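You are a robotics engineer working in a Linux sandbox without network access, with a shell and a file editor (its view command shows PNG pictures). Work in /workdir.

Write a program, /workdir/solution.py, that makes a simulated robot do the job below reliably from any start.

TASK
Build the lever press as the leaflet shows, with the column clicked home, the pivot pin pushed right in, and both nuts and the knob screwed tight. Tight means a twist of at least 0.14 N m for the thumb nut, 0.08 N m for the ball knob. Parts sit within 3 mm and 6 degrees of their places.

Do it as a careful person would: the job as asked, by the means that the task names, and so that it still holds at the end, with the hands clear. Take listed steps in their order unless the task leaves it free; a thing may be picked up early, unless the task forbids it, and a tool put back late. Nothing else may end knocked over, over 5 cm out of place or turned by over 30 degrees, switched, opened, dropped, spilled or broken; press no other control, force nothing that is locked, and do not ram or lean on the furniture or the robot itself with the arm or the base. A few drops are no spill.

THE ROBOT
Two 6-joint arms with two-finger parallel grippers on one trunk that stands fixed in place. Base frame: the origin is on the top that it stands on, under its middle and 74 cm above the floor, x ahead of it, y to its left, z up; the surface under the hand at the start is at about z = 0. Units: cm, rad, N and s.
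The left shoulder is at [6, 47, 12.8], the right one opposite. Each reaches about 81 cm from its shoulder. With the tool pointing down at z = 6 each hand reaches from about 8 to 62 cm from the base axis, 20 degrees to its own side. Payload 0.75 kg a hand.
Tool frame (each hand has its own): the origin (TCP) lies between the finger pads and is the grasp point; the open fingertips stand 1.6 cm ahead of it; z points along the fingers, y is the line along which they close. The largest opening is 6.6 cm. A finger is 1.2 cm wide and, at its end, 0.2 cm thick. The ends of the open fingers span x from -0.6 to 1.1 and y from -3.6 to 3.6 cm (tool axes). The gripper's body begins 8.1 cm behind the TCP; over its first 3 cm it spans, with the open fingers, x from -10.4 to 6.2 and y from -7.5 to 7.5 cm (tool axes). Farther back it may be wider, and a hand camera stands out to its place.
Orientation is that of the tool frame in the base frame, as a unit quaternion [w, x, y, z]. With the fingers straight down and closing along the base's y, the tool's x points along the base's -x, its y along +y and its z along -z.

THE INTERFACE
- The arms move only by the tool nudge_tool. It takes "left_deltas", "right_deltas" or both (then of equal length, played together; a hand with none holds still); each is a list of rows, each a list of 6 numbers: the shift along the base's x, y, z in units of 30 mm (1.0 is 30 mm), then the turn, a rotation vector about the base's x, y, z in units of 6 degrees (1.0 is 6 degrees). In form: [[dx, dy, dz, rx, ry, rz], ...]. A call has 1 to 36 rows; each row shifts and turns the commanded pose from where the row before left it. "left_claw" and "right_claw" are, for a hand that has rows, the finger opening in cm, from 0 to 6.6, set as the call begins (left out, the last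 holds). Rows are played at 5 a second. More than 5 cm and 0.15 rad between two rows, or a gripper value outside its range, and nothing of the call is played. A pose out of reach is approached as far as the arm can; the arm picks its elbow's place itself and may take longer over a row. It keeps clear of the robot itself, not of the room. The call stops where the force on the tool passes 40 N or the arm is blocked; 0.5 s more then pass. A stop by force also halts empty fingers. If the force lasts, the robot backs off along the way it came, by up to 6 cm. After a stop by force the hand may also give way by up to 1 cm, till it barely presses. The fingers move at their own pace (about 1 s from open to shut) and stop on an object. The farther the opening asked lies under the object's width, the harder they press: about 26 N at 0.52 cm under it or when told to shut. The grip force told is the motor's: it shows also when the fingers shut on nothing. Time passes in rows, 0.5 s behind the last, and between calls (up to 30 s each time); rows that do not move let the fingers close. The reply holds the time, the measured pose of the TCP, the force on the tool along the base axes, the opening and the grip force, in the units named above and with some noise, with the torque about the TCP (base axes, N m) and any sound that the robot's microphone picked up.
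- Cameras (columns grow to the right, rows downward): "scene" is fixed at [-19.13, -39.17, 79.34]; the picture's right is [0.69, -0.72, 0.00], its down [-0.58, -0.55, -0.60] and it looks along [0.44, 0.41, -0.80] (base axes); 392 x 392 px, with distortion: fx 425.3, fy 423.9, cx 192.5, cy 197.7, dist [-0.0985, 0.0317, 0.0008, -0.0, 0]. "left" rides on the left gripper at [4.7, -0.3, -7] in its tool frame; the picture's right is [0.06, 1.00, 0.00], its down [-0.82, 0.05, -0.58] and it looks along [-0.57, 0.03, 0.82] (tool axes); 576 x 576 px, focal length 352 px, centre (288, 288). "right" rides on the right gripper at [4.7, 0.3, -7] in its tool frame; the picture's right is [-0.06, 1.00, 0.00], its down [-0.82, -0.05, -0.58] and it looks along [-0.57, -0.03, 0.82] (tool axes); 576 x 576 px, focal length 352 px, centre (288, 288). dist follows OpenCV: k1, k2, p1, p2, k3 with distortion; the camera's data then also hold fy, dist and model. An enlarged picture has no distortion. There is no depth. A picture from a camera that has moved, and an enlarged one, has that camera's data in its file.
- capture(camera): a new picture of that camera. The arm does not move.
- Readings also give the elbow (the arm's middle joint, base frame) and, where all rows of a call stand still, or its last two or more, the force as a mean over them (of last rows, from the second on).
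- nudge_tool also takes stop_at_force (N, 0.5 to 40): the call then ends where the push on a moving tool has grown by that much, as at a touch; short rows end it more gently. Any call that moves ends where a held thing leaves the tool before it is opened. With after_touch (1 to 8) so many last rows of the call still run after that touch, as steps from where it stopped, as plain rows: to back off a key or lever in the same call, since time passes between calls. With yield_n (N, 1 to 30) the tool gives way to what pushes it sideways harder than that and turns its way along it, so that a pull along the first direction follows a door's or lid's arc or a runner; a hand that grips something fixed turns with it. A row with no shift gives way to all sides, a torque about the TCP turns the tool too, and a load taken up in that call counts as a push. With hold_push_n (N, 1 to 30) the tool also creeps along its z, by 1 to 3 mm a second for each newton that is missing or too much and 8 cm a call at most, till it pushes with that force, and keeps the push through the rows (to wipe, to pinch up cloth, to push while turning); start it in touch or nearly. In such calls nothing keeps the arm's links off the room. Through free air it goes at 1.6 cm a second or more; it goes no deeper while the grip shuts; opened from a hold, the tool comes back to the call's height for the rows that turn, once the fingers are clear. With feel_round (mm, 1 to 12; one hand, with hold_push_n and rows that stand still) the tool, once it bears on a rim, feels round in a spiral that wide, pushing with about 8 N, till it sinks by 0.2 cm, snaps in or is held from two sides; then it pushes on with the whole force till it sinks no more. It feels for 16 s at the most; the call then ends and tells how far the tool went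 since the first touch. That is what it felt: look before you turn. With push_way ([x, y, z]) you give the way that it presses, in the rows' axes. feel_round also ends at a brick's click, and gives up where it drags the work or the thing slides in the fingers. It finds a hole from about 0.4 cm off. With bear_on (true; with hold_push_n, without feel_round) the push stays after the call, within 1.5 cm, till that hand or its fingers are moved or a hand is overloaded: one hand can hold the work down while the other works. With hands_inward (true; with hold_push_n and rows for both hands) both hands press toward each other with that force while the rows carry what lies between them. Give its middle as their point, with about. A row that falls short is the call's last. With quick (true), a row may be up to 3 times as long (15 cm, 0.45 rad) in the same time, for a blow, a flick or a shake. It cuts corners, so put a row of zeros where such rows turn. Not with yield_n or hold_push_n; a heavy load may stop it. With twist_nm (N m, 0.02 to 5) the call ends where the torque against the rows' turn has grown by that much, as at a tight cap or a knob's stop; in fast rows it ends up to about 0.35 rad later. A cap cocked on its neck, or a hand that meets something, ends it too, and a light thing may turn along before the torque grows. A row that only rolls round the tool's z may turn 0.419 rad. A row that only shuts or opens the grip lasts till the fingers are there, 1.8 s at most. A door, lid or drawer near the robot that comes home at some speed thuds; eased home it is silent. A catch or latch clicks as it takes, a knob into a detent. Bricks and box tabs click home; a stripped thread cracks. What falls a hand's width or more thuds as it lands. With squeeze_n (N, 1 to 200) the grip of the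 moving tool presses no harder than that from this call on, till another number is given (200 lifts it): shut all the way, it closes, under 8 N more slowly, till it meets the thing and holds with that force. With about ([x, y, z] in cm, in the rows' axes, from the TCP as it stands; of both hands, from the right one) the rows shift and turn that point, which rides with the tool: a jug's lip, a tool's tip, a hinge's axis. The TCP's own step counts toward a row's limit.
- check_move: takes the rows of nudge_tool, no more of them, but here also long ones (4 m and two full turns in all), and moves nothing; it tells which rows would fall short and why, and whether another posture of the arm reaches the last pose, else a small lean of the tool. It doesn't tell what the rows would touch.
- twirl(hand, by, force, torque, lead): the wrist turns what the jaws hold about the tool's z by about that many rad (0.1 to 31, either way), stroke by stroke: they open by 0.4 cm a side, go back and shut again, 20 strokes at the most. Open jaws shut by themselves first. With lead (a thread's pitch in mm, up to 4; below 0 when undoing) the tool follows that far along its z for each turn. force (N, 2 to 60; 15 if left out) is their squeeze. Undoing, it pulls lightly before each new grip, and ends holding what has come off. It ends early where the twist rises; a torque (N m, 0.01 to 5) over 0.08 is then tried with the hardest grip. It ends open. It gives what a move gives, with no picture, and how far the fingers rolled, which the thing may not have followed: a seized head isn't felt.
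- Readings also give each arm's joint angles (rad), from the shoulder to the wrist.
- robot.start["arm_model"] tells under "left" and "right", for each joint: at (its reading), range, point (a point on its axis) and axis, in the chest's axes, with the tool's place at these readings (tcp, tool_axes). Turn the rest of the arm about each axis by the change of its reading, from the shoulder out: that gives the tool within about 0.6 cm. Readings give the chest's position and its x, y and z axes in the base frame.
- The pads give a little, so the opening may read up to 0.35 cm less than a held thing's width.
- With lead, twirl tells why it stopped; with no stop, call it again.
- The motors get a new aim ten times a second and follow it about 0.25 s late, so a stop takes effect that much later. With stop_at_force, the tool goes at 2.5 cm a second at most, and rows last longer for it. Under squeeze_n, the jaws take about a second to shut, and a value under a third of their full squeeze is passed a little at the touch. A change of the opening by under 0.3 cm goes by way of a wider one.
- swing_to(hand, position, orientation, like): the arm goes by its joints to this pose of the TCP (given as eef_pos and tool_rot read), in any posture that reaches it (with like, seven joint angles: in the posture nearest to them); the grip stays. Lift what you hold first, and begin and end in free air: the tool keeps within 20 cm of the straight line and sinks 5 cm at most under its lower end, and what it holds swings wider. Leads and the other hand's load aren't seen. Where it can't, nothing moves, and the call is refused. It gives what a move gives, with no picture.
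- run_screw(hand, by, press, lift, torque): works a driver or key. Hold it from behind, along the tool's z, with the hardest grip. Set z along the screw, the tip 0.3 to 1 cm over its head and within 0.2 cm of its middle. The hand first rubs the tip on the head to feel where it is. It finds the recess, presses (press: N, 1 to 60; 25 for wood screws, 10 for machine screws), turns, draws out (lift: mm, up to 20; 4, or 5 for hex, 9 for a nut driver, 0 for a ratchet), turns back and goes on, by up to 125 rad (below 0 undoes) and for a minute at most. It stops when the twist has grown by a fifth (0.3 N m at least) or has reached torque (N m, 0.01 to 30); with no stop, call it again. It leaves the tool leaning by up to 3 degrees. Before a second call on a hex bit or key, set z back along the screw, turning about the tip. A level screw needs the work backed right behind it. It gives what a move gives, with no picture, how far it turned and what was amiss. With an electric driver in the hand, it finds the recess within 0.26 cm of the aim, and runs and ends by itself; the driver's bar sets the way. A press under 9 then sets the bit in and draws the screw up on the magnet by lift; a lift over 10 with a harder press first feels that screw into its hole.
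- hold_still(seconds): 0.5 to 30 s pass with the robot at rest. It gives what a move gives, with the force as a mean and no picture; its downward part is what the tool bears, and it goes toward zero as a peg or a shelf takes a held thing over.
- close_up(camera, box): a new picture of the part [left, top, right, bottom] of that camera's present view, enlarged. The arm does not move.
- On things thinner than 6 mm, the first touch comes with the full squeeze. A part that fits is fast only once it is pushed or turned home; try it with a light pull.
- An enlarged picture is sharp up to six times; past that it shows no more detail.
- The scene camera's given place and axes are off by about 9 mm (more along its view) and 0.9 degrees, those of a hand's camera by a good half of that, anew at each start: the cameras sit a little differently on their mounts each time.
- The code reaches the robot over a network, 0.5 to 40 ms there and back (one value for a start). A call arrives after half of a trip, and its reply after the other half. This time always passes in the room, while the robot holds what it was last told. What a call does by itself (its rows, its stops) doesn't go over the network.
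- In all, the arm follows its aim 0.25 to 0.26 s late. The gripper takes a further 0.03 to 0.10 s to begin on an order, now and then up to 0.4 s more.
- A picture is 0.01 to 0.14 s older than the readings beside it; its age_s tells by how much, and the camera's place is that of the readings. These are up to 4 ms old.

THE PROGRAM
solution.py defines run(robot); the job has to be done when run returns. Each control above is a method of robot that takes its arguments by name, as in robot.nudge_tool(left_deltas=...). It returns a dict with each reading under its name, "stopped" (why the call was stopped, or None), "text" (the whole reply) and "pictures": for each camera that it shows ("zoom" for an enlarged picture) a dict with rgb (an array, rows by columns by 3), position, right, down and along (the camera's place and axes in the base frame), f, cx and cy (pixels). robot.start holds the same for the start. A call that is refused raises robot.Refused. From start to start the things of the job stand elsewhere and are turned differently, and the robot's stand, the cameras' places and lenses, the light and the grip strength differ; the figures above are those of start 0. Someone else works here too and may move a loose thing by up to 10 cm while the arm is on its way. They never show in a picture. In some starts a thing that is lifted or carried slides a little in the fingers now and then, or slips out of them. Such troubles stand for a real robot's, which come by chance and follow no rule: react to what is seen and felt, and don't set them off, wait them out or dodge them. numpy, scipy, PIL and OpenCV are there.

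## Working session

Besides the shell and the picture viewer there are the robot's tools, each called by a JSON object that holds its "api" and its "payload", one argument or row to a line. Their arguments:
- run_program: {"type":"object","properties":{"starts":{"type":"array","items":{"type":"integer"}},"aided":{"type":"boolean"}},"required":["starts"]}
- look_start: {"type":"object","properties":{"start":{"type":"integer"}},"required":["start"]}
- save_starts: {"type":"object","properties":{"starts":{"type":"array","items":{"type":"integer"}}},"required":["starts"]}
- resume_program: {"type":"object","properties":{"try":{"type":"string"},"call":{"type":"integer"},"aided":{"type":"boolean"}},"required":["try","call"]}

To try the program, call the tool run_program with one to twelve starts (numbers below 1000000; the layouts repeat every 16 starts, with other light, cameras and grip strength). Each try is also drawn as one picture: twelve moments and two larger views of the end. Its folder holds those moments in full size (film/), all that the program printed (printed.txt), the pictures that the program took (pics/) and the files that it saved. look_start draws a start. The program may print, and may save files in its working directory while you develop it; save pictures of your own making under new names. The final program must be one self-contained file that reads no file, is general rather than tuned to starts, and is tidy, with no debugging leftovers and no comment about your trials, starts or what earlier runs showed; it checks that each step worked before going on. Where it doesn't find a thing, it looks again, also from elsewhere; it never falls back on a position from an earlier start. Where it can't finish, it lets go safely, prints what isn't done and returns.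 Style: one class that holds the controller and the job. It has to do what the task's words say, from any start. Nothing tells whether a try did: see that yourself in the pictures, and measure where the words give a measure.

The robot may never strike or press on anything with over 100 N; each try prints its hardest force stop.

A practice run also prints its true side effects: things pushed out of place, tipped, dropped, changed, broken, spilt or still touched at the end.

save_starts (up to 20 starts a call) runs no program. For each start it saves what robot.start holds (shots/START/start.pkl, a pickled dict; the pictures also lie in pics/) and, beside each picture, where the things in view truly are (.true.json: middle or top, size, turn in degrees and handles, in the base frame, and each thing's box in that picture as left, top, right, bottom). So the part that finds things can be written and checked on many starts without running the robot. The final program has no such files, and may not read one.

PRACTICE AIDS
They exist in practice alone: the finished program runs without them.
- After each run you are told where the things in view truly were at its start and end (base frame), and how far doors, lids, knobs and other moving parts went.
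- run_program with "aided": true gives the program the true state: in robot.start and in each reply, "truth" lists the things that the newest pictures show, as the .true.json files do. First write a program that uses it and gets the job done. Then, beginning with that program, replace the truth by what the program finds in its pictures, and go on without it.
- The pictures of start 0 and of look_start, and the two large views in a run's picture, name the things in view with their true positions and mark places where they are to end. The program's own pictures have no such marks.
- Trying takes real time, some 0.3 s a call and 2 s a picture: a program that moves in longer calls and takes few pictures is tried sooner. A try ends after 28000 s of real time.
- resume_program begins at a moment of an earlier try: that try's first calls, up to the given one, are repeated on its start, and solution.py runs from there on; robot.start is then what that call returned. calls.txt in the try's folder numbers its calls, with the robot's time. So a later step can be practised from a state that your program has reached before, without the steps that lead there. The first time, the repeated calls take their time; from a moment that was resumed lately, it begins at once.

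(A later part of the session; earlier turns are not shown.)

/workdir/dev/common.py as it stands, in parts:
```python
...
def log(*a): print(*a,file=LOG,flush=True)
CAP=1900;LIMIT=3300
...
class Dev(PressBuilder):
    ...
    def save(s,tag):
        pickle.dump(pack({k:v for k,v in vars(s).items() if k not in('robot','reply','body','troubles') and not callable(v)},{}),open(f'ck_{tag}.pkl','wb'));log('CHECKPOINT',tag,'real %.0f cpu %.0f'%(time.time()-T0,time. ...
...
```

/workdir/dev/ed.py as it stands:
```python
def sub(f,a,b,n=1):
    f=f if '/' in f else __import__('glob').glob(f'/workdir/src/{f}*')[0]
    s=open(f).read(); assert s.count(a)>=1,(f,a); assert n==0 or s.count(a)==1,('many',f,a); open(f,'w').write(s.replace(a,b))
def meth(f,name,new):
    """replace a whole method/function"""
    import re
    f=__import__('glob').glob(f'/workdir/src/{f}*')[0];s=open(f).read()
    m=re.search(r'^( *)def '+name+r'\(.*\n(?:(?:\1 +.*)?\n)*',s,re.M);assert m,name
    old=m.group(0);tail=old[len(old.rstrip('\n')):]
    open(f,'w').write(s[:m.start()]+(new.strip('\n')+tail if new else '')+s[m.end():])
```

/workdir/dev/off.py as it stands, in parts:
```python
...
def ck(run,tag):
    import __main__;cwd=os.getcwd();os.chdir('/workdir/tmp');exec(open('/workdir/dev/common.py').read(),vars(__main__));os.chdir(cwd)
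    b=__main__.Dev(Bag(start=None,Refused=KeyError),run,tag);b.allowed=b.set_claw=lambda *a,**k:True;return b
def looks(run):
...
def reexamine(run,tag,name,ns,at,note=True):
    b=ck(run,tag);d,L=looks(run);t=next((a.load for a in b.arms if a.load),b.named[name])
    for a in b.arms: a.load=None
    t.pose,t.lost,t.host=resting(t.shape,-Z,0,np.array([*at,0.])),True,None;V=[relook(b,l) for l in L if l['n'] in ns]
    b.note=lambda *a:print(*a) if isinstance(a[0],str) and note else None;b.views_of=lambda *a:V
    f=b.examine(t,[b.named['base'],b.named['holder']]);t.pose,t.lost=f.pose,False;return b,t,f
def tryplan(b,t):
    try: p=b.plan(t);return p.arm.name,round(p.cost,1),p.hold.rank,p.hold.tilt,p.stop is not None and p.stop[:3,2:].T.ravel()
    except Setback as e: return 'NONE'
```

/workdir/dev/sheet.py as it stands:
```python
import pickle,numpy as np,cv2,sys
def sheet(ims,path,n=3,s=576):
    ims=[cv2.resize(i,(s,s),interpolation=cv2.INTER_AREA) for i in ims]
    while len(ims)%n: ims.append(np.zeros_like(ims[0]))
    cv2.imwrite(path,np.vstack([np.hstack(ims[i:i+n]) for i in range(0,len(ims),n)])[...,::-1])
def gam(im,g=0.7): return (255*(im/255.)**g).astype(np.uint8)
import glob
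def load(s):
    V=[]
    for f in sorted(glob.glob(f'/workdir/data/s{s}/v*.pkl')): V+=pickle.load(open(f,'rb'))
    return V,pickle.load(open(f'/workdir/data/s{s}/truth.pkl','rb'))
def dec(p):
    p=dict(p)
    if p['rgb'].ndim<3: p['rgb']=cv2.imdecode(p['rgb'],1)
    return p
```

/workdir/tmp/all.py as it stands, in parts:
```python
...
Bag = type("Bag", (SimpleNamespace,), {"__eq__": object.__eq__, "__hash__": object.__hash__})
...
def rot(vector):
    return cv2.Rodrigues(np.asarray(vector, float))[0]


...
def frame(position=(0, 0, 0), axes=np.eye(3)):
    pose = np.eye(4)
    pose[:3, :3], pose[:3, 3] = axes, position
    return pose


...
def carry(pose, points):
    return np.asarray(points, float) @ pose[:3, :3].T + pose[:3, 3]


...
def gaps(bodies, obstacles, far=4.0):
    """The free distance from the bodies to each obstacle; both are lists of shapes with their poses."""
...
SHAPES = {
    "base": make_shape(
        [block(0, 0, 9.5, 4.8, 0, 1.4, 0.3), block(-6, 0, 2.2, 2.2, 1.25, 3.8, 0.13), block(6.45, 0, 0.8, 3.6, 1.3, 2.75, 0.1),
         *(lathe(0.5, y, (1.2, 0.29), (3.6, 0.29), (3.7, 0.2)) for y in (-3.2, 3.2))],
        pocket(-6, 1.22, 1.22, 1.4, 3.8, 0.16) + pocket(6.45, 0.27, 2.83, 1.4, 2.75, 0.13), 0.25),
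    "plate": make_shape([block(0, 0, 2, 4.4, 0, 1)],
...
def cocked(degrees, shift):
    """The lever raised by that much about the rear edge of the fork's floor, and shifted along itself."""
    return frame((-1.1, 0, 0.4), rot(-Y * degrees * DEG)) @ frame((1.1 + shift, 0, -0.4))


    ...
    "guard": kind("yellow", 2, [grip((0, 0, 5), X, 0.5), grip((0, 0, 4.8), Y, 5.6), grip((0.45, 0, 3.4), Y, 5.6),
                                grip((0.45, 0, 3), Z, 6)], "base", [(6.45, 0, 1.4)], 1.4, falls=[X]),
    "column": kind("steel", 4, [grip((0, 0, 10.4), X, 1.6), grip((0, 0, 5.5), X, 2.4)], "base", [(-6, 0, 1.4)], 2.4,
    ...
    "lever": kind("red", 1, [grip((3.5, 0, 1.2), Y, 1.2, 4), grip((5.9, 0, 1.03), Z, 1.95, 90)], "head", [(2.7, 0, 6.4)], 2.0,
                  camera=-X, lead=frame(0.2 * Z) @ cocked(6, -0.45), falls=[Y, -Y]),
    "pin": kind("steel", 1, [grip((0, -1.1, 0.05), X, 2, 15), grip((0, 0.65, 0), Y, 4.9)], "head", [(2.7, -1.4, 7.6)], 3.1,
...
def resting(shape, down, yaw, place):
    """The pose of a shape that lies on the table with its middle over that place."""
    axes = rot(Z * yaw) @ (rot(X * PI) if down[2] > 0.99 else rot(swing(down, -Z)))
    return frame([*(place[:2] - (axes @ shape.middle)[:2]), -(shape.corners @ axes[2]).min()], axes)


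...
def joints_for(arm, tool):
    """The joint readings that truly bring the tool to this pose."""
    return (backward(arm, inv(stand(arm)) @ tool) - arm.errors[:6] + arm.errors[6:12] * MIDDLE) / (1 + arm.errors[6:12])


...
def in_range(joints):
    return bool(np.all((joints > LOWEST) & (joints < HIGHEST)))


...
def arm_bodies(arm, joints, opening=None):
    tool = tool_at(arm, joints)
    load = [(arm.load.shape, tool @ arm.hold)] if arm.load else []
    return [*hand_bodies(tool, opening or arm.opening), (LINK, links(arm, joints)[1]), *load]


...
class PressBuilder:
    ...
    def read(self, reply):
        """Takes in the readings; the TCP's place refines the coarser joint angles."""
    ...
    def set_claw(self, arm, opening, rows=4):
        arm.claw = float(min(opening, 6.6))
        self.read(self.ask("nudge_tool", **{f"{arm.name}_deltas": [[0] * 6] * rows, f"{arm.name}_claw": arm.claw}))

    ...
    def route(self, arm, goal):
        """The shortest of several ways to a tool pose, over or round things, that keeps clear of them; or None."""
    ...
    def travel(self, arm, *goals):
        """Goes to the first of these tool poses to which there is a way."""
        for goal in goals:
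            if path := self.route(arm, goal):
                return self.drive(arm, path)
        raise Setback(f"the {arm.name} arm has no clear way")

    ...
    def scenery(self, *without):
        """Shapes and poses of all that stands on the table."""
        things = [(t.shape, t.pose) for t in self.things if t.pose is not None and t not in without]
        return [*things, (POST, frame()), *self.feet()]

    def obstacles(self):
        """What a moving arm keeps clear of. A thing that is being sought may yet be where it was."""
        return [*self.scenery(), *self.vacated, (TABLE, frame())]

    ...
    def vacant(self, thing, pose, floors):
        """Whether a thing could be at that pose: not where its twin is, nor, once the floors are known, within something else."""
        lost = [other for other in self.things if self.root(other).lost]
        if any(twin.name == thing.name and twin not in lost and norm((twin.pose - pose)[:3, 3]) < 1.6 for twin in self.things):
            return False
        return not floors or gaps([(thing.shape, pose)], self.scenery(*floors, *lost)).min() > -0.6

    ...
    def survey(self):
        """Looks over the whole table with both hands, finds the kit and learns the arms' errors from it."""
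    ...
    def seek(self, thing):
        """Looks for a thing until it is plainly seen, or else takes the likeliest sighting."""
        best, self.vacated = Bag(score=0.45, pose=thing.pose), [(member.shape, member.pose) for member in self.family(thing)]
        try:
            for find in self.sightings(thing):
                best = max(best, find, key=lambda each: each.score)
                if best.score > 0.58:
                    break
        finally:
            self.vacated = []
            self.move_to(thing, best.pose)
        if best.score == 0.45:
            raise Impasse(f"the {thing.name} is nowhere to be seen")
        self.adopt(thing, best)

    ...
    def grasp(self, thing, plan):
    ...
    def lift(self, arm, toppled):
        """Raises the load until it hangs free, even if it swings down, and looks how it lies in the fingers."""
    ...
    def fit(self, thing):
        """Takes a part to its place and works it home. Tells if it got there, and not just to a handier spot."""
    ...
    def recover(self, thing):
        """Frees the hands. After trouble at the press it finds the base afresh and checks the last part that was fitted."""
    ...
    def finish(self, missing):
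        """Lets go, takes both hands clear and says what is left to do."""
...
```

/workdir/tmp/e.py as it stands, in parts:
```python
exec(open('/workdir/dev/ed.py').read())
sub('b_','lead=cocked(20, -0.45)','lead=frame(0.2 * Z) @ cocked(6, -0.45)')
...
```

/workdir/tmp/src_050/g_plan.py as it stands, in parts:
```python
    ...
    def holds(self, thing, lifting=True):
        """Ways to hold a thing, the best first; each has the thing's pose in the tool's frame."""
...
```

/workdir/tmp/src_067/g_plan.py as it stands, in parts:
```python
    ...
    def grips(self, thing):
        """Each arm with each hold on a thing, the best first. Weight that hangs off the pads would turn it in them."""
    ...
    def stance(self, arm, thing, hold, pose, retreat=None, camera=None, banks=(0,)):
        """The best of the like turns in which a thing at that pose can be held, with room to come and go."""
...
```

```bash
cd /workdir && rm -rf tmp/src_073 && cp -r src tmp/src_073 && cat > tmp/e1.py <<'E'
exec(open('/workdir/dev/ed.py').read())
sub('f_','self.scenery(*floors, *lost)).min() > -0.6','self.scenery(self.named["leaflet"], *floors, *lost)).min() > -0.6')
sub('f_','if best.score > 0.58:','if best.score > 0.54:')
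sub('b_','[(6.45, 0, 1.4)], 1.4, falls=[X]),','[(6.45, 0, 1.4)], 1.4, falls=[X, Y, Z]),')
E
python3 tmp/e1.py; ls runs/073_start1609/ | head -30; grep -n "guard\|SETBACK" runs/073_start1609/printed.txt | cut -c1-200 | head -50
```

```text
calls.txt
ck_dropguard.pkl
ck_dropnut.pkl
ck_dropplate.pkl
ck_end.pkl
ck_nest.pkl
ck_nut.pkl
ck_plate.pkl
ck_survey.pkl
film
film.png
log.txt
looks.pkl
pics
printed.txt
solution.py
start.pkl
v0057.jpg
v0060.jpg
v0062.jpg
v0065.jpg
v0093.jpg
v0112.jpg
v0115.jpg
v0117.jpg
v0120.jpg
v0123.jpg
v0126.jpg
v0132.jpg
v0140.jpg
1:Not fitted: guard, column, head, bush, spring, ram, lever, pin, knob.
```

```bash
cd /workdir && grep -n "lever\|SETBACK" runs/073_start1613/printed.txt | cut -c1-200 | tail -24; cat build.py | head -80; cat dev/dr.py 2>/dev/null | head -60
```

```text
1:Not fitted: lever, pin, knob.
import glob,sys
src=''.join(open(f).read() for f in sorted(glob.glob('/workdir/src/*.py')))
def strip(src):
    src=src.replace('\n    def note(self, *what):\n        pass\n','').replace('except self.robot.Refused as why:\n            self.note','except self.robot.Refused:\n            self.note')
    L=[l for l in src.split('\n') if not l.strip().startswith(('self.note(','self.save('))]
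    ind=lambda l:len(l)-len(l.lstrip())
    return '\n'.join(l for l,m in zip(L,L[1:]+['']) if not(l.endswith(':') and l.strip().startswith(('if ','for ')) and ind(m)<=ind(l)))
if len(sys.argv)==1: src=strip(src);open('/workdir/final.py','w').write(src)
else:
    src="import os\nos.environ['OMP_NUM_THREADS']=os.environ['OPENBLAS_NUM_THREADS']='1'\n"+src+'\n\n'+open('/workdir/dev/tr.py').read()+open('/workdir/dev/common.py').read()+'\nARGS='+repr(sys.argv[2:])+'\n'+open(f'/workdir/dev/{sys.argv[1]}.py').read()
open('/workdir/solution.py','w').write(src)
import ast,builtins,re
def lint(src,final):
    import symtable
    top=symtable.symtable(src,'s','exec');G={s.get_name() for s in top.get_symbols() if s.is_assigned() or s.is_imported() or s.is_namespace()}|set(dir(builtins))
    def walk(t):
        for s in t.get_symbols():
            if s.is_global() and s.get_name() not in G: print('UNDEFINED',s.get_name(),'in',t.get_name())
        for c in t.get_children(): walk(c)
    walk(top);tree=ast.parse(src)
    D={n.name for n in ast.walk(tree) if isinstance(n,ast.FunctionDef)};S={n.attr for n in ast.walk(tree) if isinstance(n,ast.Attribute) and isinstance(n.ctx,ast.Store)}
    for a in set(re.findall(r'self\.(\w+)',src))-D-S: print('NO ATTR',a)
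    if final:
        for n in (G-set(dir(builtins)))|D:
            if len(re.findall(r'\b'+n+r'\b',src))<2: print('UNUSED',n)
lint(src,len(sys.argv)==1)
def begin(robot):
    b=Dev(robot,*ARGS[0].split(':')) if ARGS else Dev(robot);sv=b.survey
    b.survey=lambda:ARGS or(sv(),b.save('survey'))
    b.troubles=b.troubles[:2]
    return b
def go(b):
    try: b.build()
    except Exception: log(traceback.format_exc());print('CRASH')
    b.save('end')
def run(robot): go(begin(robot))
def run(robot):
    globals().update(CAP=4500,LIMIT=5400)
    b=begin(robot);lift=b.lift;rng=np.random.default_rng(int(abs(sum(robot.start['left_wrist_force'])+robot.start['left_eef_pos'][0])*1e3))
    def lift2(arm,top):
        lift(arm,top);t=arm.load
        if getattr(t,'dropped',0): return
        t.dropped=1
        if rng.random()>.5: return
        for _ in range(200):
            p0=arm.tool[:3,3];p=p0+(b.named['base'].pose[:3,3]-p0)*rng.uniform(0,.9)+rng.normal(0,3,3);u,v=[(x-arm.shoulder)*[1,1,0] for x in(p0,p)]
            T=frame([*p[:2],0],rot(swing(u,v))@arm.tool[:3,:3]@rot(rng.normal(0,.25,3)))
            T[2,3]=rng.uniform(3,7)-carry(T@arm.hold,t.shape.corners)[:,2].min();j=joints_for(arm,T)
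            if in_range(j) and j[2]>.9 and gaps(arm_bodies(arm,j,6.6),b.obstacles()).min()>2.5 and b.route(arm,T): break
        else: return
        b.travel(arm,T);d=unit((p-p0)*[1,1,0])
        P=[np.clip(j,LOWEST,HIGHEST) for j in straight_line(arm,arm.tool,frame(2.2*d+1.5*Z)@arm.tool,3.0)]
        arm.claw=min(arm.opening+1,6.6)
        with suppress(Setback): b.drive(arm,P+P[-1:]*6,free=False)
        log('   DROP',t.name,arm.tool[:3,3]);b.set_claw(arm,0);b.save('drop'+t.name);raise Setback('test drop '+t.name)
    b.lift=lift2
    import builtins;pr=builtins.print;globals()['print']=lambda *a,**k:pr(*a,**k) if k or not str(a[0]).startswith('Setback') else None
    go(b)
```

```bash
cd /workdir && grep -n "DROP guard" -A22 runs/073_start1609/log.txt | cut -c1-220 | head -40; echo; grep -n "DROP lever" -A16 runs/073_start1613/log.txt | cut -c1-220 | head -30
```

```text
703:   DROP guard [ 29.92 -19.59  14.2 ]
704-   #936 nudge_tool r t=1016 {'right_deltas': 4} [ 29.75 -19.21  14.22] F [ 2.2  1.8 -8.5] w 0.0 19 
705-CHECKPOINT dropguard real 751 cpu 93 936
706-   SETBACK test drop guard
707-   #937 swing_to l t=1017 {} [21.98 38.41 27.  ] F [ 0.  -1.1 -3.4] w 6.56 0 
708-   #938 nudge_tool l t=1018 {'left_deltas': 2} [21.98 38.4  27.01] F [ 0.2  0.1 -3.2] w 6.56 0 
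709-   #939 nudge_tool l t=1019 {'left_deltas': 2} [21.99 38.4  27.03] F [-0.8  1.8 -4.1] w 6.56 0 
710-   #940 swing_to r t=1020 {} [ 29.8  -19.15  14.33] F [-1.6 -0.5 -2.9] w 0.0 20 
711-   #941 nudge_tool r t=1021 {'right_deltas': 4} [ 29.8  -19.15  14.35] F [-0.8 -1.  -1.4] w 0.0 20 
712-   #942 nudge_tool r t=1022 {'right_deltas': 2} [ 29.81 -19.14  14.36] F [-0.4  0.7 -1.6] w 0.0 20 
713-   #943 nudge_tool r t=1023 {'right_deltas': 4} [ 29.81 -19.13  14.38] F [ 1.8  1.9 -0.7] w 1.4 0 
714-   #944 nudge_tool r t=1026 {'right_deltas': 9} [ 29.22 -18.99  18.91] F [  0.2  -1.1 -10.2] w 1.4 0 
715-   #946 nudge_tool r t=1029 {'right_deltas': 13} [ 22.4  -12.68  27.04] F [  0.   -0.8 -10.1] w 1.4 0 
716-   #947 nudge_tool r t=1030 {'right_deltas': 2} [ 22.27 -12.63  27.11] F [ 0.1  2.  -6.7] w 6.53 0 
717-   #950 nudge_tool r t=1036 {'right_deltas': 25} [ 13.75 -23.28   7.57] F [ 4.3 13.  -0.1] w 6.53 0 
718-   #953 nudge_tool r t=1044 {'right_deltas': 35} [ 10.46 -10.47   7.62] F [-0.2  2.7  6.9] w 6.53 0 
719-   #957 nudge_tool r t=1048 {'right_deltas': 18} [  7.74 -19.8    7.61] F [1.5 1.4 5.9] w 6.53 0 
720-   examined guard 0.71 [ 13.98 -16.78   3.  ] [-0. -0.  1.]
721-  fit#958 guard  0.77 len 26 [-0.36  0.24  0.19] [ 1.81 -6.8   2.69]
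722-  fit#958 guard  0.65 len 29 [-0.2   0.27 -0.01] [-3.08  4.57  3.4 ]
723-  fit#958 guard  0.75 len 27 [ 0.02  0.08 -0.29] [-2.12 -2.19 -1.83]
724-   found guard 0.71 [ 13.98 -16.78   3.  ] [-0. -0.  1.]
725-   found truly [13.6, -16.8, 2.8] yaw -100.0 tilt 90 believed tilt 0

1046:   DROP lever [ 21.41 -13.21   8.5 ]
1047-   #1169 nudge_tool r t=1395 {'right_deltas': 4} [ 21.52 -13.92   8.21] F [ 3.4  4.4 -6.4] w 0.0 23 
1048-CHECKPOINT droplever real 1016 cpu 114 1169
1049-   SETBACK test drop lever
1050-   #1170 swing_to l t=1395 {} [22.31 37.52 26.87] F [-4.4  2.3 -9.2] w 6.58 0 
1051-   #1171 nudge_tool l t=1396 {'left_deltas': 2} [22.32 37.51 26.9 ] F [-3.8  3.1 -8.8] w 6.58 0 
1052-   #1172 nudge_tool l t=1397 {'left_deltas': 2} [22.33 37.51 26.93] F [ -3.8   3.8 -11.3] w 6.58 0 
1053-   #1173 swing_to r t=1398 {} [ 21.51 -13.86   8.32] F [-1.7 -5.4 -4.2] w 0.0 23 
1054-   #1174 nudge_tool r t=1399 {'right_deltas': 4} [ 21.52 -13.83   8.35] F [-1.7 -4.  -4.9] w 0.0 23 
1055-   #1175 nudge_tool r t=1400 {'right_deltas': 2} [ 21.51 -13.75   8.46] F [-1.5 -7.1 -5.4] w 0.0 23 
1056-   #1176 nudge_tool r t=1402 {'right_deltas': 4} [ 21.51 -13.74   8.48] F [-2.3 -6.6 -1.9] w 1.4 0 
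1057-   #1177 nudge_tool r t=1405 {'right_deltas': 9} [ 20.47 -14.5   12.86] F [  1.    0.6 -10. ] w 1.4 0 
1058-   #1179 nudge_tool r t=1412 {'right_deltas': 32} [ 22.28 -13.29  26.76] F [ -6.4 -10.6  -9.4] w 1.4 0 
1059-   #1180 nudge_tool r t=1414 {'right_deltas': 2} [ 22.29 -13.33  26.76] F [-0.9 -3.4 -3.9] w 6.6 0 
1060-   #1183 nudge_tool r t=1419 {'right_deltas': 20} [ 22.17 -16.49   7.44] F [ 5.7 11.8 -0.8] w 6.6 0 
1061-   #1186 nudge_tool r t=1425 {'right_deltas': 27} [ 34.25 -10.72   7.61] F [-15.7 -13.9  -2.8] w 6.6 0 
1062-   #1189 nudge_tool r t=1433 {'right_deltas': 36} [29.35 -6.27  8.82] F [11.7 16.9  0.3] w 6.6 0 
```

```bash
cd /workdir && cat > tmp/t1.py <<'E'
exec(open('/workdir/dev/off.py').read())
d,L=looks('073_start1609');ns=[l['n'] for l in L if l['n']<=958][-3:];print(ns)
t0=time.time();b,t,f=reexamine('073_start1609','dropguard','guard',ns,(14,-16.8));print(time.time()-t0)
print(t.pose);t0=time.time();print(tryplan(b,t),time.time()-t0)
d,L=looks('073_start1613');ns=[l['n'] for l in L if l['n']<=1191][-3:];print(ns)
b,t,f=reexamine('073_start1613','droplever','lever',ns,(26.7,-9.5))
print(t.pose);print(tryplan(b,t))
for o in b.things:
    if o.pose is not None and o is not t:
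        g=gaps([(t.shape,t.pose)],[(o.shape,o.pose)],6.0).min()
        if g<6: print(o.name,round(g,2),o.pose[:3,3])
ims=[cv2.resize(cv2.imread(l['f']),(400,400)) for l in L if l['n'] in ns]
cv2.imwrite('/workdir/tmp/a.png',np.hstack(ims))
E
python3 tmp/t1.py
```

```text
[951, 954, 958]
examined guard 0.79 [ 13.81 -16.86   2.8 ] [-0. -1.  0.]
1.2805531024932861
[[ -0.17   0.     0.99  10.86]
 [ -0.99   0.    -0.17 -16.35]
 [ -0.    -1.     0.     2.8 ]
 [  0.     0.     0.     1.  ]]
('right', np.float64(14.8), 0, 40, array([ 0.,  0.,  1., 11.,  3., -0.])) 0.9394485950469971
[1184, 1187, 1191]
examined lever 0.71 [26.69 -9.53  0.6 ] [ 0.  1. -0.]
[[ -0.56  -0.     0.83  27.8 ]
 [  0.83   0.     0.56 -13.98]
 [  0.     1.    -0.     0.6 ]
 [  0.     0.     0.     1.  ]]
NONE
base 2.9 [16.1   0.85  0.  ]
plate 3.47 [16.32  1.3   1.4 ]
nut 4.39 [19.2  -0.11  2.4 ]
holder 3.37 [ 37.64 -10.81  -0.  ]
```

View /workdir/tmp/a.png

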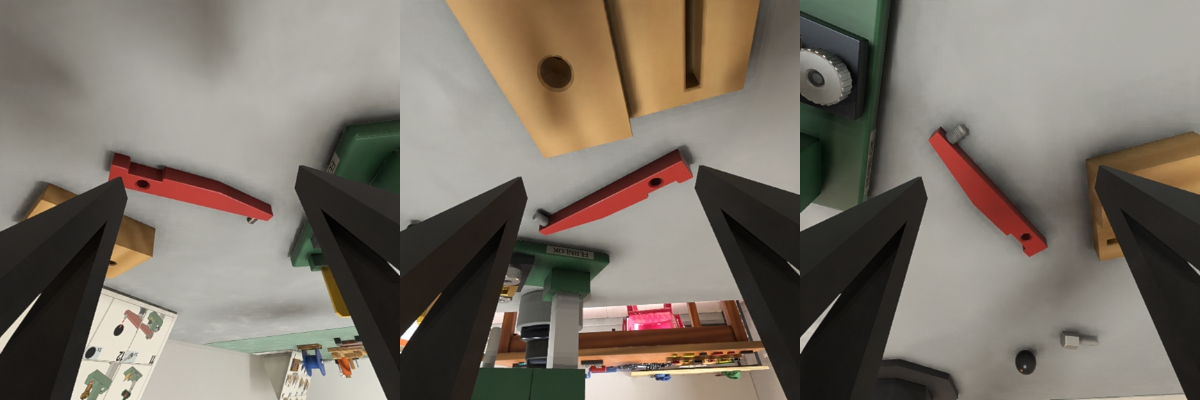

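```bash
cd /workdir && cat > tmp/t2.py <<'E'
exec(open('/workdir/dev/off.py').read())
b,t,f=reexamine('073_start1613','droplever','lever',[1184,1187,1191],(26.7,-9.5))
G=b.grips(t)
for g in G:
    s=b.stance(g.arm,t,g.hold,t.pose,banks=(0,-.2,.2))
    if s.cost<np.inf: print(g.arm.name,g.hold.rank,g.hold.tilt,g.hold.lies,round(g.cost,1),round(s.cost,1))
print([(h.rank,h.tilt,h.lies) for h in holds('lever') if h.rank==1])
print([(round(h.rank),h.tilt,h.lies) for h in holds('lever') if h.rank==0])
E
python3 tmp/t2.py; sed -n 236,272p src/g_plan.py; grep -n "DROP lever" -A60 runs/073_start1613/log.txt | grep -v "nudge\|swing\|fit#" | cut -c1-200 | head
```

```text
examined lever 0.71 [26.69 -9.53  0.6 ] [ 0.  1. -0.]
right 1 90 {2} 1.5 0.2
right 1 100 {2} 1.9 0.1
left 1 80 {2} 1.9 1.9
right 1 80 {2} 1.9 1.0
right 1 110 {2} 2.3 0.7
right 1 120 {2} 2.7 1.8
right 1 130 {2} 3.1 3.0
[(1, 30, set()), (1, 40, set()), (1, 50, set()), (1, 60, set()), (1, 70, set()), (1, 80, {2}), (1, 90, {2}), (1, 100, {2}), (1, 110, {2}), (1, 120, {2}), (1, 130, {2}), (1, 140, set()), (1, 150, set()), (1, 160, set()), (1, 170, set()), (1, 180, set()), (1, -40, set()), (1, -50, {1}), (1, -60, {1}), (1, -70, {1}), (1, -80, {1}), (1, -90, {1}), (1, -100, {1}), (1, -110, set()), (1, -120, set()), (1, -130, set()), (1, -140, set()), (1, -150, set()), (1, -170, set()), (1, 30, set()), (1, 40, set()), (1, 50, set()), (1, 60, set()), (1, 70, set()), (1, 80, {1}), (1, 90, {1}), (1, 100, {1}), (1, 110, {1}), (1, 120, {1}), (1, 130, {1}), (1, 140, set()), (1, 150, set()), (1, 160, set()), (1, 170, set()), (1, 180, set()), (1, -40, set()), (1, -50, {2}), (1, -60, {2}), (1, -70, {2}), (1, -80, {2}), (1, -90, {2}), (1, -100, {2}), (1, -110, set()), (1, -120, set()), (1, -130, set()), (1, -140, set()), (1, -150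, set()), (1, -170, set())]
[(0, 0, {0}), (0, 8, {0}), (0, -8, {0}), (0, 16, {0}), (0, -16, {0}), (0, 30, {0}), (0, 40, {0}), (0, 50, set()), (0, 60, set()), (0, 70, set()), (0, 80, set()), (0, 90, set()), (0, 100, set()), (0, 110, set()), (0, 120, set()), (0, 130, set()), (0, 140, set()), (0, 150, set()), (0, 160, set()), (0, 170, set()), (0, 180, set()), (0, -30, {0}), (0, -40, {0}), (0, -50, {0}), (0, -60, set()), (0, -70, set()), (0, -80, set()), (0, -90, set()), (0, -100, set()), (0, -110, set()), (0, -120, set()), (0, -130, set()), (0, -140, set()), (0, -150, set()), (0, -160, set()), (0, -170, set()), (0, 0, {0}), (0, 8, {0}), (0, -8, {0}), (0, 16, {0}), (0, -16, {0}), (0, 30, {0}), (0, 40, {0}), (0, 50, set()), (0, 60, set()), (0, 70, set()), (0, 80, set()), (0, 90, set()), (0, 100, set()), (0, 110, set()), (0, 120, set()), (0, 130, set()), (0, 140, set()), (0, 150, set()), (0, 160, set()), (0, 170, set()), (0, 180, set()), (0, -30, {0}), (0, -40, {0}), (0, -50, {0}), (0, -60, set()), (0, -70, set()), (0, -80, set()), (0, -90, set()), (0, -100, set()), (0, -110, set()), (0, -120, set()), (0, -130, set()), (0, -140, set()), (0, -150, set()), (0, -160, set()), (0, -170, set())]
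            started, hold, arm.exit = over(seen, -0.7), arm.hold, out * (depth + hover + 0.15)
            self.glide(arm, started, 0.25, free=False)
            for sway in (2.5, 4):
                self.note("entered", carry(arm.tool @ arm.hold, tip) - carry(home, tip), self.true(thing))
                if (arm.tool - started)[:3, 3] @ out > 0.4:
                    self.wiggle(arm, started, -out, 4, sway)
            self.check_hold(self.look(arm))
            self.note("entered", carry(arm.tool @ arm.hold, tip) - carry(home, tip), self.true(thing))
            pose = arm.tool @ arm.hold
            if (carry(pose, tip) - carry(home, tip)) @ out < depth - 0.27 and norm(rotvec(inv(home) @ pose)) < 0.1:
                # Half hidden, the load shows how far it has slid back better than how it leans.
                arm.hold = frame((arm.hold - hold)[:3, 3] @ (way := out @ arm.tool[:3, :3]) * way) @ hold
                return home
            arm.goal, arm.exit = arm.joints, 0 * Z
            self.glide(arm, frame((hover + 1.15) * out) @ arm.tool, 0.4, free=False)
        raise Setback(f"the {thing.name} would not go in")

    def let_go(self, arm):
        """Opens the fingers and draws back. The load counts as missing until it has been seen again."""
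        thing, arm.load, arm.exit = arm.load, None, 0 * Z
        thing.pose, thing.lost, arm.goal, arm.sense = arm.tool @ arm.hold, True, arm.joints, np.zeros(6)
        self.drive(arm, [arm.joints], free=False)
        self.set_claw(arm, arm.opening + 1.4)
        self.glide(arm, arm.tool @ frame(-4.5 * Z), 0.6)

    def refuge(self, arm, *stops):
        """A pose in which the load can be put down as it is held: one of the stops, or on a free spot, upright if possible."""
        thing, hold = arm.load, Bag(pose=arm.hold, opening=min(arm.opening + 1.5, 6.6))
        for down in (None, *thing.kind.rests, arm.hold[2, :3]):
            best = Bag(cost=12, pose=None)
            for extra, stop in [(0, stop) for stop in stops] if down is None else self.clearings(thing, down):
                if extra < best.cost:
                    stance = self.stance(arm, thing, hold, frame(0.3 * Z) @ stop)
                    stance.cost += extra
                    best = stance if stance.cost < best.cost else best
            if best.pose is not None:
                return frame(-0.3 * Z) @ best.pose
1046:   DROP lever [ 21.41 -13.21   8.5 ]
1048-CHECKPOINT droplever real 1016 cpu 114 1169
1049-   SETBACK test drop lever
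1064-   examined lever 0.71 [26.69 -9.53  0.6 ] [ 0.  1. -0.]
1068-   found lever 0.71 [26.69 -9.53  0.6 ] [ 0.  1. -0.]
1069-   found truly [26.4, -9.6, 0.6] yaw 124.0 tilt 90 believed tilt 90
1070-   SETBACK there is no grip that takes the lever to its place
1083-   examined lever 0.71 [26.7  -9.51  0.6 ] [ 0.  1. -0.]
1087-   found lever 0.71 [26.7  -9.51  0.6 ] [ 0.  1. -0.]
1088-   found truly [26.4, -9.6, 0.6] yaw 124.0 tilt 90 believed tilt 90
```

```bash
cd /workdir && ls runs/*/ck_ram.pkl | tail -40 | tr '\n' ' '; cat > tmp/t3.py <<'E'
exec(open('/workdir/dev/off.py').read())
rng=np.random.default_rng(1);seen=set();R=[]
for f in sorted(glob.glob('/workdir/runs/*/ck_ram.pkl'))[::-1]:
    run=f.split('/')[-2];lay=int(run.split('start')[1].split('_')[0])%16
    if lay in seen or int(run[:3])<55: continue
    seen.add(lay);R.append((lay,run))
for lay,run in sorted(R)[int(sys.argv[1])::2]:
    b=ck(run,'ram');t=b.named['lever'];p0=t.pose[:3,3].copy();out=[];rng=np.random.default_rng(lay)
    for k in range(4):
        while True:
            p=p0+(b.named['base'].pose[:3,3]-p0)*rng.uniform(0,.9)+rng.normal(0,4,3)
            P=resting(t.shape,Y*(-1)**k,rng.uniform(0,6.28),p)
            if gaps([(t.shape,P)],b.scenery(t)).min()>0.2: break
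        t.pose,t.lost=P,False;r=tryplan(b,t)
        out.append(r if r=='NONE' else f"{r[0][0]} {r[1]} r{r[2]:.0f} t{r[3]} {'direct' if r[4] is False else 'stop'}")
    print(lay,out,flush=True)
E
(timeout 550 python3 tmp/t3.py 0 > tmp/o0.txt & timeout 550 python3 tmp/t3.py 1 > tmp/o1.txt; wait); echo; sort -n tmp/o0.txt tmp/o1.txt
```

```text
runs/062_start54/ck_ram.pkl runs/062_start56/ck_ram.pkl runs/062_start57/ck_ram.pkl runs/063_start50/ck_ram.pkl runs/063_start52/ck_ram.pkl runs/063_start55/ck_ram.pkl runs/063_start58/ck_ram.pkl runs/063_start59/ck_ram.pkl runs/063_start60/ck_ram.pkl runs/063_start61/ck_ram.pkl runs/063_start62/ck_ram.pkl runs/063_start63/ck_ram.pkl runs/063_start64/ck_ram.pkl runs/063_start65/ck_ram.pkl runs/063_start67/ck_ram.pkl runs/065_start104/ck_ram.pkl runs/065_start111/ck_ram.pkl runs/065_start66/ck_ram.pkl runs/065_start68/ck_ram.pkl runs/065_start69/ck_ram.pkl runs/065_start70/ck_ram.pkl runs/065_start72/ck_ram.pkl runs/065_start73/ck_ram.pkl runs/065_start80/ck_ram.pkl runs/065_start81/ck_ram.pkl runs/065_start82/ck_ram.pkl runs/065_start83/ck_ram.pkl runs/072_start1601/ck_ram.pkl runs/072_start1603/ck_ram.pkl runs/072_start1606/ck_ram.pkl runs/072_start1610/ck_ram.pkl runs/072_start1614/ck_ram.pkl runs/073_start1600/ck_ram.pkl runs/073_start1602/ck_ram.pkl runs/073_start1604/ck_ram.pkl runs/073_start1605/ck_ram.pkl runs/073_start1607/ck_ram.pkl runs/073_start1611/ck_ram.pkl runs/073_start1613/ck_ram.pkl runs/073_start1615/ck_ram.pkl 
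0 ['NONE', 'r 51.1 r1 t-80 stop', 'NONE', 'l 50.8 r1 t90 stop']
1 ['r 49.1 r1 t90 stop', 'r 48.9 r1 t100 stop', 'NONE', 'r 14.2 r1 t80 direct']
2 ['r 50.5 r1 t80 stop', 'r 13.9 r1 t80 direct', 'r 38.3 r7 t40 direct', 'r 14.0 r1 t80 direct']
3 ['r 15.5 r1 t80 direct', 'r 50.2 r1 t80 stop', 'r 14.8 r1 t80 direct', 'NONE']
4 ['r 52.8 r1 t100 stop', 'r 51.2 r1 t90 stop', 'r 18.3 r1 t80 direct', 'r 51.6 r1 t100 stop']
5 ['r 56.4 r1 t-60 stop', 'r 15.0 r1 t80 direct', 'r 53.6 r1 t120 stop', 'r 17.4 r1 t80 direct']
6 ['r 50.6 r1 t80 stop', 'r 14.0 r1 t80 direct', 'r 49.5 r1 t80 stop', 'r 13.9 r1 t80 direct']
7 ['r 14.1 r1 t80 direct', 'r 51.2 r1 t-90 stop', 'r 48.3 r1 t-90 stop', 'r 51.2 r1 t-100 stop']
8 ['NONE', 'r 16.8 r1 t80 direct', 'NONE', 'r 14.4 r1 t80 direct']
9 ['r 14.3 r1 t80 direct', 'r 93.0 r11 t40 stop', 'r 14.4 r1 t80 direct', 'r 72.6 r1 t-100 stop']
10 ['r 48.1 r1 t90 stop', 'r 14.1 r1 t80 direct', 'l 15.0 r1 t80 direct', 'r 14.9 r1 t80 direct']
11 ['NONE', 'l 38.1 r7 t40 direct', 'NONE', 'r 72.9 r1 t100 stop']
12 ['r 15.1 r1 t80 direct', 'r 71.1 r1 t90 stop', 'r 13.9 r1 t80 direct', 'r 37.5 r7 t40 direct']
13 ['r 15.2 r1 t80 direct', 'NONE', 'r 15.2 r1 t80 direct', 'NONE']
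14 ['NONE', 'r 17.1 r1 t80 direct', 'NONE', 'r 13.9 r1 t80 direct']
15 ['r 15.8 r1 t80 direct', 'NONE', 'r 50.7 r1 t110 stop', 'NONE']
```

```bash
cd /workdir && python3 - <<'E'
exec(open('/workdir/dev/ed.py').read())
sub('b_','cocked(6, -0.45), falls=[Y, -Y]),','cocked(6, -0.45), falls=[-X, Y, -Y]),')
E
sed -i "s/'direct' if r\[4\] is False else 'stop'/'direct' if r[4] is False else 'stop'+str(b.plan(t).rest)/" tmp/t3.py
python3 - <<'E'
exec(open('/workdir/dev/off.py').read())
print([(round(h.rank),h.tilt,h.lies) for h in holds('lever') if len(h.lies)>1])
print(SHAPES['lever'].core.mean(0))
E
(timeout 550 python3 tmp/t3.py 0 > tmp/o0.txt & timeout 550 python3 tmp/t3.py 1 > tmp/o1.txt; wait); echo; sort -n tmp/o0.txt tmp/o1.txt
```

```text
[(0, 8, {0, 1}), (0, 16, {0, 1}), (0, 30, {0, 1}), (0, 40, {0, 1}), (6, 30, {0, 1}), (10, 30, {0, 1}), (6, 40, {0, 1}), (10, 40, {0, 1}), (0, -40, {0, 1}), (0, -50, {0, 1}), (6, -30, {0, 1}), (10, -30, {0, 1}), (6, -40, {0, 1}), (10, -40, {0, 1}), (1, -50, {1, 2}), (1, -60, {1, 2}), (1, -70, {1, 2}), (1, -80, {1, 2}), (1, -90, {1, 2}), (7, 40, {1, 3}), (11, 40, {1, 3}), (1, -50, {1, 3}), (1, -60, {1, 3}), (1, -70, {1, 3}), (1, -80, {1, 3}), (1, -90, {1, 3}), (7, 40, {1, 2}), (11, 40, {1, 2})]
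[4.49 0.05 1.14]

0 ['r 36.2 r1 t100 stop2', 'r 19.2 r1 t-70 stop1', 'r 18.8 r1 t-80 stop1', 'r 36.6 r1 t100 stop3']
1 ['r 23.5 r1 t-90 stop1', 'r 22.3 r1 t-90 stop1', 'NONE', 'r 14.2 r1 t80 direct']
2 ['r 37.9 r1 t80 stop2', 'r 13.9 r1 t80 direct', 'r 19.8 r1 t-60 stop1', 'r 14.0 r1 t80 direct']
3 ['r 15.5 r1 t80 direct', 'r 21.7 r1 t-70 stop1', 'r 14.8 r1 t80 direct', 'NONE']
4 ['r 38.1 r1 t100 stop2', 'r 37.1 r1 t90 stop3', 'r 18.3 r1 t80 direct', 'r 37.3 r1 t100 stop3']
5 ['r 21.3 r1 t-60 stop1', 'r 15.0 r1 t80 direct', 'r 39.7 r1 t120 stop2', 'r 17.4 r1 t80 direct']
6 ['r 37.4 r1 t80 stop2', 'r 14.0 r1 t80 direct', 'r 20.9 r1 t-80 stop1', 'r 13.9 r1 t80 direct']
7 ['r 14.1 r1 t80 direct', 'r 19.1 r1 t-80 stop1', 'l 21.1 r1 t-60 stop1', 'r 20.7 r1 t-90 stop1']
8 ['r 21.5 r1 t-80 stop1', 'r 16.8 r1 t80 direct', 'r 22.0 r1 t-80 stop1', 'r 14.4 r1 t80 direct']
9 ['r 14.3 r1 t80 direct', 'r 38.2 r11 t40 stop1', 'r 14.4 r1 t80 direct', 'r 21.3 r1 t-90 stop1']
10 ['r 18.5 r1 t-90 stop1', 'r 14.1 r1 t80 direct', 'l 15.0 r1 t80 direct', 'r 14.9 r1 t80 direct']
11 ['r 20.9 r1 t-90 stop1', 'r 19.3 r1 t-70 stop1', 'r 22.9 r1 t-90 stop1', 'r 23.1 r1 t-90 stop1']
12 ['r 15.1 r1 t80 direct', 'r 19.7 r1 t-80 stop1', 'r 13.9 r1 t80 direct', 'r 19.7 r1 t-70 stop1']
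13 ['r 15.2 r1 t80 direct', 'r 19.3 r1 t-70 stop1', 'r 15.2 r1 t80 direct', 'r 18.7 r1 t-60 stop1']
14 ['l 20.0 r1 t-90 stop1', 'r 17.1 r1 t80 direct', 'r 35.8 r1 t90 stop2', 'r 13.9 r1 t80 direct']
15 ['r 15.8 r1 t80 direct', 'r 17.9 r1 t-80 stop1', 'r 38.3 r1 t110 stop2', 'r 36.0 r1 t80 stop3']
```

```bash
cd /workdir && cat dev/common.py | head -120
```

```text
import pickle,time,traceback,sys
np.set_printoptions(precision=2,suppress=True,linewidth=200)
T0=time.time()
LOG=open('log.txt','w')
def log(*a): print(*a,file=LOG,flush=True)
CAP=1900;LIMIT=3300
class Capped(Exception): pass
class Spy:
    def __init__(s,r): s.r=r;s.start=r.start;s.Refused=r.Refused;s.n=s.count=0;s.truth={};s.seen={};s.rel={}
    def watch(s,t):
        n=NAMES[t['name']]
        if n=='nut': return
        L=s.seen.setdefault(n,[]);c=np.array(t['centre']);k=min(L,key=lambda k:norm(k[0]-c),default=None)
        held=any(a.load and a.load.name==n and norm(a.tool[:3,3]-c)<60 for a in s.b.arms)
        if k is None or n=='nut' and len(L)<2 and norm(k[0]-c)>1: return L.append([c,s.n,held,t['yaw']])
        if norm(k[0]-c)>.7 and not held and not k[2]: log('  MOVED',n,f'#{k[1]}..{s.n}',k[0],k[3],'->',c,t['yaw'],'tilt',t['tilt'],'tools',*[a.tool[:3,3].round() for a in s.b.arms])
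        k[:]=c,s.n,held,t['yaw']
    def held(s,r):
        for a in s.b.arms:
            L=[t for t in r.get('truth') or [] if a.load and NAMES.get(t['name'])==a.load.name]
            if not a.load: s.rel.pop(a.name,0)
            if not L or a.name+'_joint angles' not in r: continue
            T=tool_at(a,np.delete(r[a.name+'_joint angles'],2));t=min(L,key=lambda t:norm(T[:3,3]-t['centre']));rel=carry(inv(T),t['centre']);old=s.rel.get(a.name)
            if old is not None and norm(rel-old)>70 and not a.exit.any(): log('  SLIP',a.load.name,f'#{s.n}',rel-old,'tool',T[:3,3].round(),'at',t['centre'],'tilt',t['tilt'],'w',r[a.name+'_width'])
            s.rel[a.name]=rel
    def __getattr__(s,name):
        def call(**k):
            s.count+=1
            if s.count>CAP or time.time()-T0>LIMIT: log('   CAPPED');print('CAPPED');raise Capped
            r=getattr(s.r,name)(**k);s.n+=1;s.held(r)
            for t in r.get('truth') or []:
                if t['name'] in NAMES: s.watch(t)
            for t in r.get('truth') or []:
                if t['name'] in NAMES: s.truth[NAMES[t['name']]]=[u for u in r['truth'] if u['name']==t['name']]
            extra=[l for l in r.get('text','').split('\n') if l.strip() and ('short' in l or 'reach' in l or not l.startswith(('left','right','t:','chest','truth','stops so far')))]
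            if name=='check_move' and 'fall short' in r['text'] and 'other arm' not in r['text']: log('   CHECK',r['text'][:140].replace('\n',' | '))
            if name not in('capture','close_up','check_move'):
                h=k.get('hand') or ('left' if 'left_deltas' in k else 'right')
                log(f'   #{s.n} {name} {h[0]} t={r["t"]:.0f}',{a:(len(b) if 'deltas' in a else b) for a,b in k.items() if a not in('hand','position','orientation','like') and 'claw' not in a},np.array(r[h+'_eef_pos']),'F',np.array(r[h+'_wrist_force']),'w',r[h+'_width'],round(r[h+'_gripper_force']),*(['Tz',r[h+'_ft_torque'][2]] if 'twist_nm' in k else []),' | '.join(extra).replace('; the commanded pose is now the measured one',''))
            return r
        return call
def pack(o,memo):
    if id(o) in memo: return memo[id(o)]
    if isinstance(o,Bag):
        for n in KINDS:
            if o is KINDS[n]: return ('@kind',n)
            if o is SHAPES[n]: return ('@shape',n)
        d=memo[id(o)]={'@bag':1};d.update({k:pack(v,memo) for k,v in vars(o).items()});return d
    if isinstance(o,list): return [pack(v,memo) for v in o]
    if isinstance(o,dict): return {k:pack(v,memo) for k,v in o.items()}
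    return o
def unpack(o,memo):
    if id(o) in memo: return memo[id(o)]
    if isinstance(o,tuple) and len(o)==2 and isinstance(o[0],str) and o[0] in('@kind','@shape'): return (KINDS if o[0]=='@kind' else SHAPES)[o[1]]
    if isinstance(o,dict) and '@bag' in o:
        b=memo[id(o)]=Bag();vars(b).update({k:unpack(v,memo) for k,v in o.items() if k!='@bag'});return b
    if isinstance(o,list): return [unpack(v,memo) for v in o]
    if isinstance(o,dict): return {k:unpack(v,memo) for k,v in o.items()}
    return o
class Dev(PressBuilder):
    def __init__(s,r,run=None,tag=None):
        import glob
        if run is None: super().__init__(Spy(r));pickle.dump(dict(r.start),open('start.pkl','wb'))
        else:
            super().__init__(Bag(Refused=r.Refused,start=pickle.load(open('/workdir/shots/0/start.pkl','rb'))));s.robot=Spy(r);d=glob.glob(f'/workdir/runs/{run}*')[0];s.restore(f'{d}/ck_{tag}.pkl')
            s.robot.n=int([l for l in open(d+'/log.txt') if l.startswith(f'CHECKPOINT {tag} ')][-1].split()[-1])
        s.robot.b=s
    def look(s,arm):
        v=super().look(arm)
        with open('looks.pkl','ab') as f: pickle.dump(dict(n=s.robot.n,h=arm.name,st={k:x for k,x in s.reply.items() if k not in('pictures','text','truth')},truth=[t for L in s.robot.truth.values() for t in L]),f)
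        return v
    def note(s,view,thing=None,fit=None,*rest):
        if isinstance(view,str): return log('  ',view,*[x for x in(thing,fit,*rest) if x is not None])
        a=view.arm;held=a.load is thing
        ref=inv(a.mount)@a.hold if held else inv(view.eye)@rest[0] if rest else inv(view.eye)@thing.pose if thing.pose is not None else fit.pose
        d=twist_of(inv(ref)@fit.pose)
        log(f'  fit#{s.robot.n}',thing.name,'held' if held else '','%.2f len %.0f'%(fit.score,fit.length),d[:3],d[3:]/DEG)
        view.im=draw(view,thing.shape,fit.pose,s.screens(view,thing),getattr(view,'im',None),1,(0,255,255) if held else (255,0,255))
        view.n=getattr(view,'n',s.robot.n);im=view.im.copy();cv2.putText(im,str(view.n),(5,25),0,.8,(255,0,0),2)
        cv2.imwrite(f'v{view.n:04d}.jpg',im[...,::-1])
    def adopt(s,t,f):
        super().adopt(t,f);c=carry(t.pose,t.shape.middle)
        for k in sorted(s.robot.truth.get(t.name,[]),key=lambda k:norm(k['centre']-c))[:1]: log('   found truly',k['centre'],'yaw',k['yaw'],'tilt',k['tilt'],'believed tilt %.0f'%(np.arccos(np.clip(t.pose[2,2],-1,1))/DEG))
    def drop(s,arm,rng):
        h=rng.uniform(0,12);a=rng.uniform(0,2*PI);s.rise(arm,h);t=arm.load
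        p=[np.clip(j,LOWEST,HIGHEST) for j in straight_line(arm,arm.tool,frame([3*np.cos(a),3*np.sin(a),2])@arm.tool@turn(rng.normal(0,.15,3)),1.0)]
        arm.claw=6.6;s.drive(arm,p+p[-1:]*6,free=False);log('   DROP',t.name,arm.tool[:3,3]);raise Setback('test drop')
    def save(s,tag):
        pickle.dump(pack({k:v for k,v in vars(s).items() if k not in('robot','reply','body','troubles') and not callable(v)},{}),open(f'ck_{tag}.pkl','wb'));log('CHECKPOINT',tag,'real %.0f cpu %.0f'%(time.time()-T0,time.process_time()),s.robot.n)
    def restore(s,path):
        lens=[a.lens for a in s.arms];seats=[t.seat for t in s.things];vars(s).update(unpack(pickle.load(open(path,'rb')),{}))
        for t,q in zip(s.things,seats): t.seat=q;t.stops=getattr(t,'stops',[])
        for a,l in zip(s.arms,lens): a.lens=l
    def tell(s,*names):
        for n in names:
            for t in s.robot.truth.get(n,[]): log('  TRUTH',n,*[v for k,v in t.items() if k not in('name','size')])
    def true(s,t):
        """truth of a thing relative to the true base: centre offset from its place, yaw, tilt"""
        L=s.robot.truth.get(t.name);B=s.robot.truth.get('base')
        if not L or not B: return ''
        B=B[0];G=frame([*B['centre'][:2],0],rot(Z*B['yaw']*DEG));P=frame();u=t
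        while u.kind.host: P=u.seat@P;u=s.named[u.kind.host]
        want=carry(P,t.shape.middle);k=min(L,key=lambda k:norm(carry(inv(G),k['centre'])-want))
        return f"TRUE {carry(inv(G),k['centre'])-want} yaw {wrap(k['yaw']-B['yaw'],360):.0f} tilt {k['tilt']} z {k['foot_top_z']} base {B['centre'][:2]} {B['yaw']:.0f} {B['tilt']}"
```

```bash
cd /workdir && cat > dev/lv.py <<'E'
# righting practice: the lever and the guard are tipped onto the table, and must be brought upright again
def run(robot):
    globals().update(CAP=1500,LIMIT=3000)
    b=Dev(robot);b.survey();b.save('survey');b.troubles=b.troubles[:2]
    rng=np.random.default_rng(int(abs(sum(robot.start['left_wrist_force'])+robot.start['left_eef_pos'][0])*1e3))
    t=b.named['lever'];res=[]
    b.fitting=lambda thing,among,bound=np.inf,count=6:sorted([Bag(arm=g.arm,hold=g.hold,cost=g.cost,turns=[*g.turns,frame()]) for g in among if g.hold.rank==0 and g.hold.askew<15],key=lambda g:g.cost)[:count]
    try:
      for k in range(3):
        plan=b.plan(t);arm=plan.arm
        try:
            b.grasp(t,plan);b.lift(arm,False);p0=arm.tool[:3,3]
            for _ in range(400):
                p=p0+(b.named['base'].pose[:3,3]-p0)*rng.uniform(0,.9)+rng.normal(0,4,3)
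                T=frame([*p[:2],0],rot(Z*rng.uniform(0,6.28))@arm.tool[:3,:3]@rot(X*rng.choice([-.6,.6])))
                T[2,3]=rng.uniform(3,5)-carry(T@arm.hold,t.shape.corners)[:,2].min();j=joints_for(arm,T)
                if in_range(j) and j[2]>.9 and gaps(arm_bodies(arm,j,6.6),b.obstacles()).min()>2 and b.route(arm,T): break
            b.travel(arm,T);b.set_claw(arm,4);log('   DROP',t.name,arm.tool[:3,3]);b.set_claw(arm,0);b.save(f'drop{k}')
        except b.troubles as why: log('   SETBACK(test)',why)
        troubled=True;t.tried=[];t.stops=[];ev=[]
        for n in range(12):
            try:
                if troubled or t.lost:
                    b.recover(t);troubled=False;ev.append('down%s'%(-t.pose[2,:3]).round().astype(int))
                elif b.plan(t).stop is None: ev.append('UPRIGHT');break
                else: b.fit(t);ev.append('->%d'%t.stops[-1])
            except b.troubles as why: log('   SETBACK',why);troubled=True;ev.append(str(why))
        print(k,*ev)
        if ev[-1]!='UPRIGHT': break
    except Exception: log(traceback.format_exc());print('CRASH')
    b.save('end');b.finish(['test'])
E
python3 build.py lv
```

```text
(no output)
```

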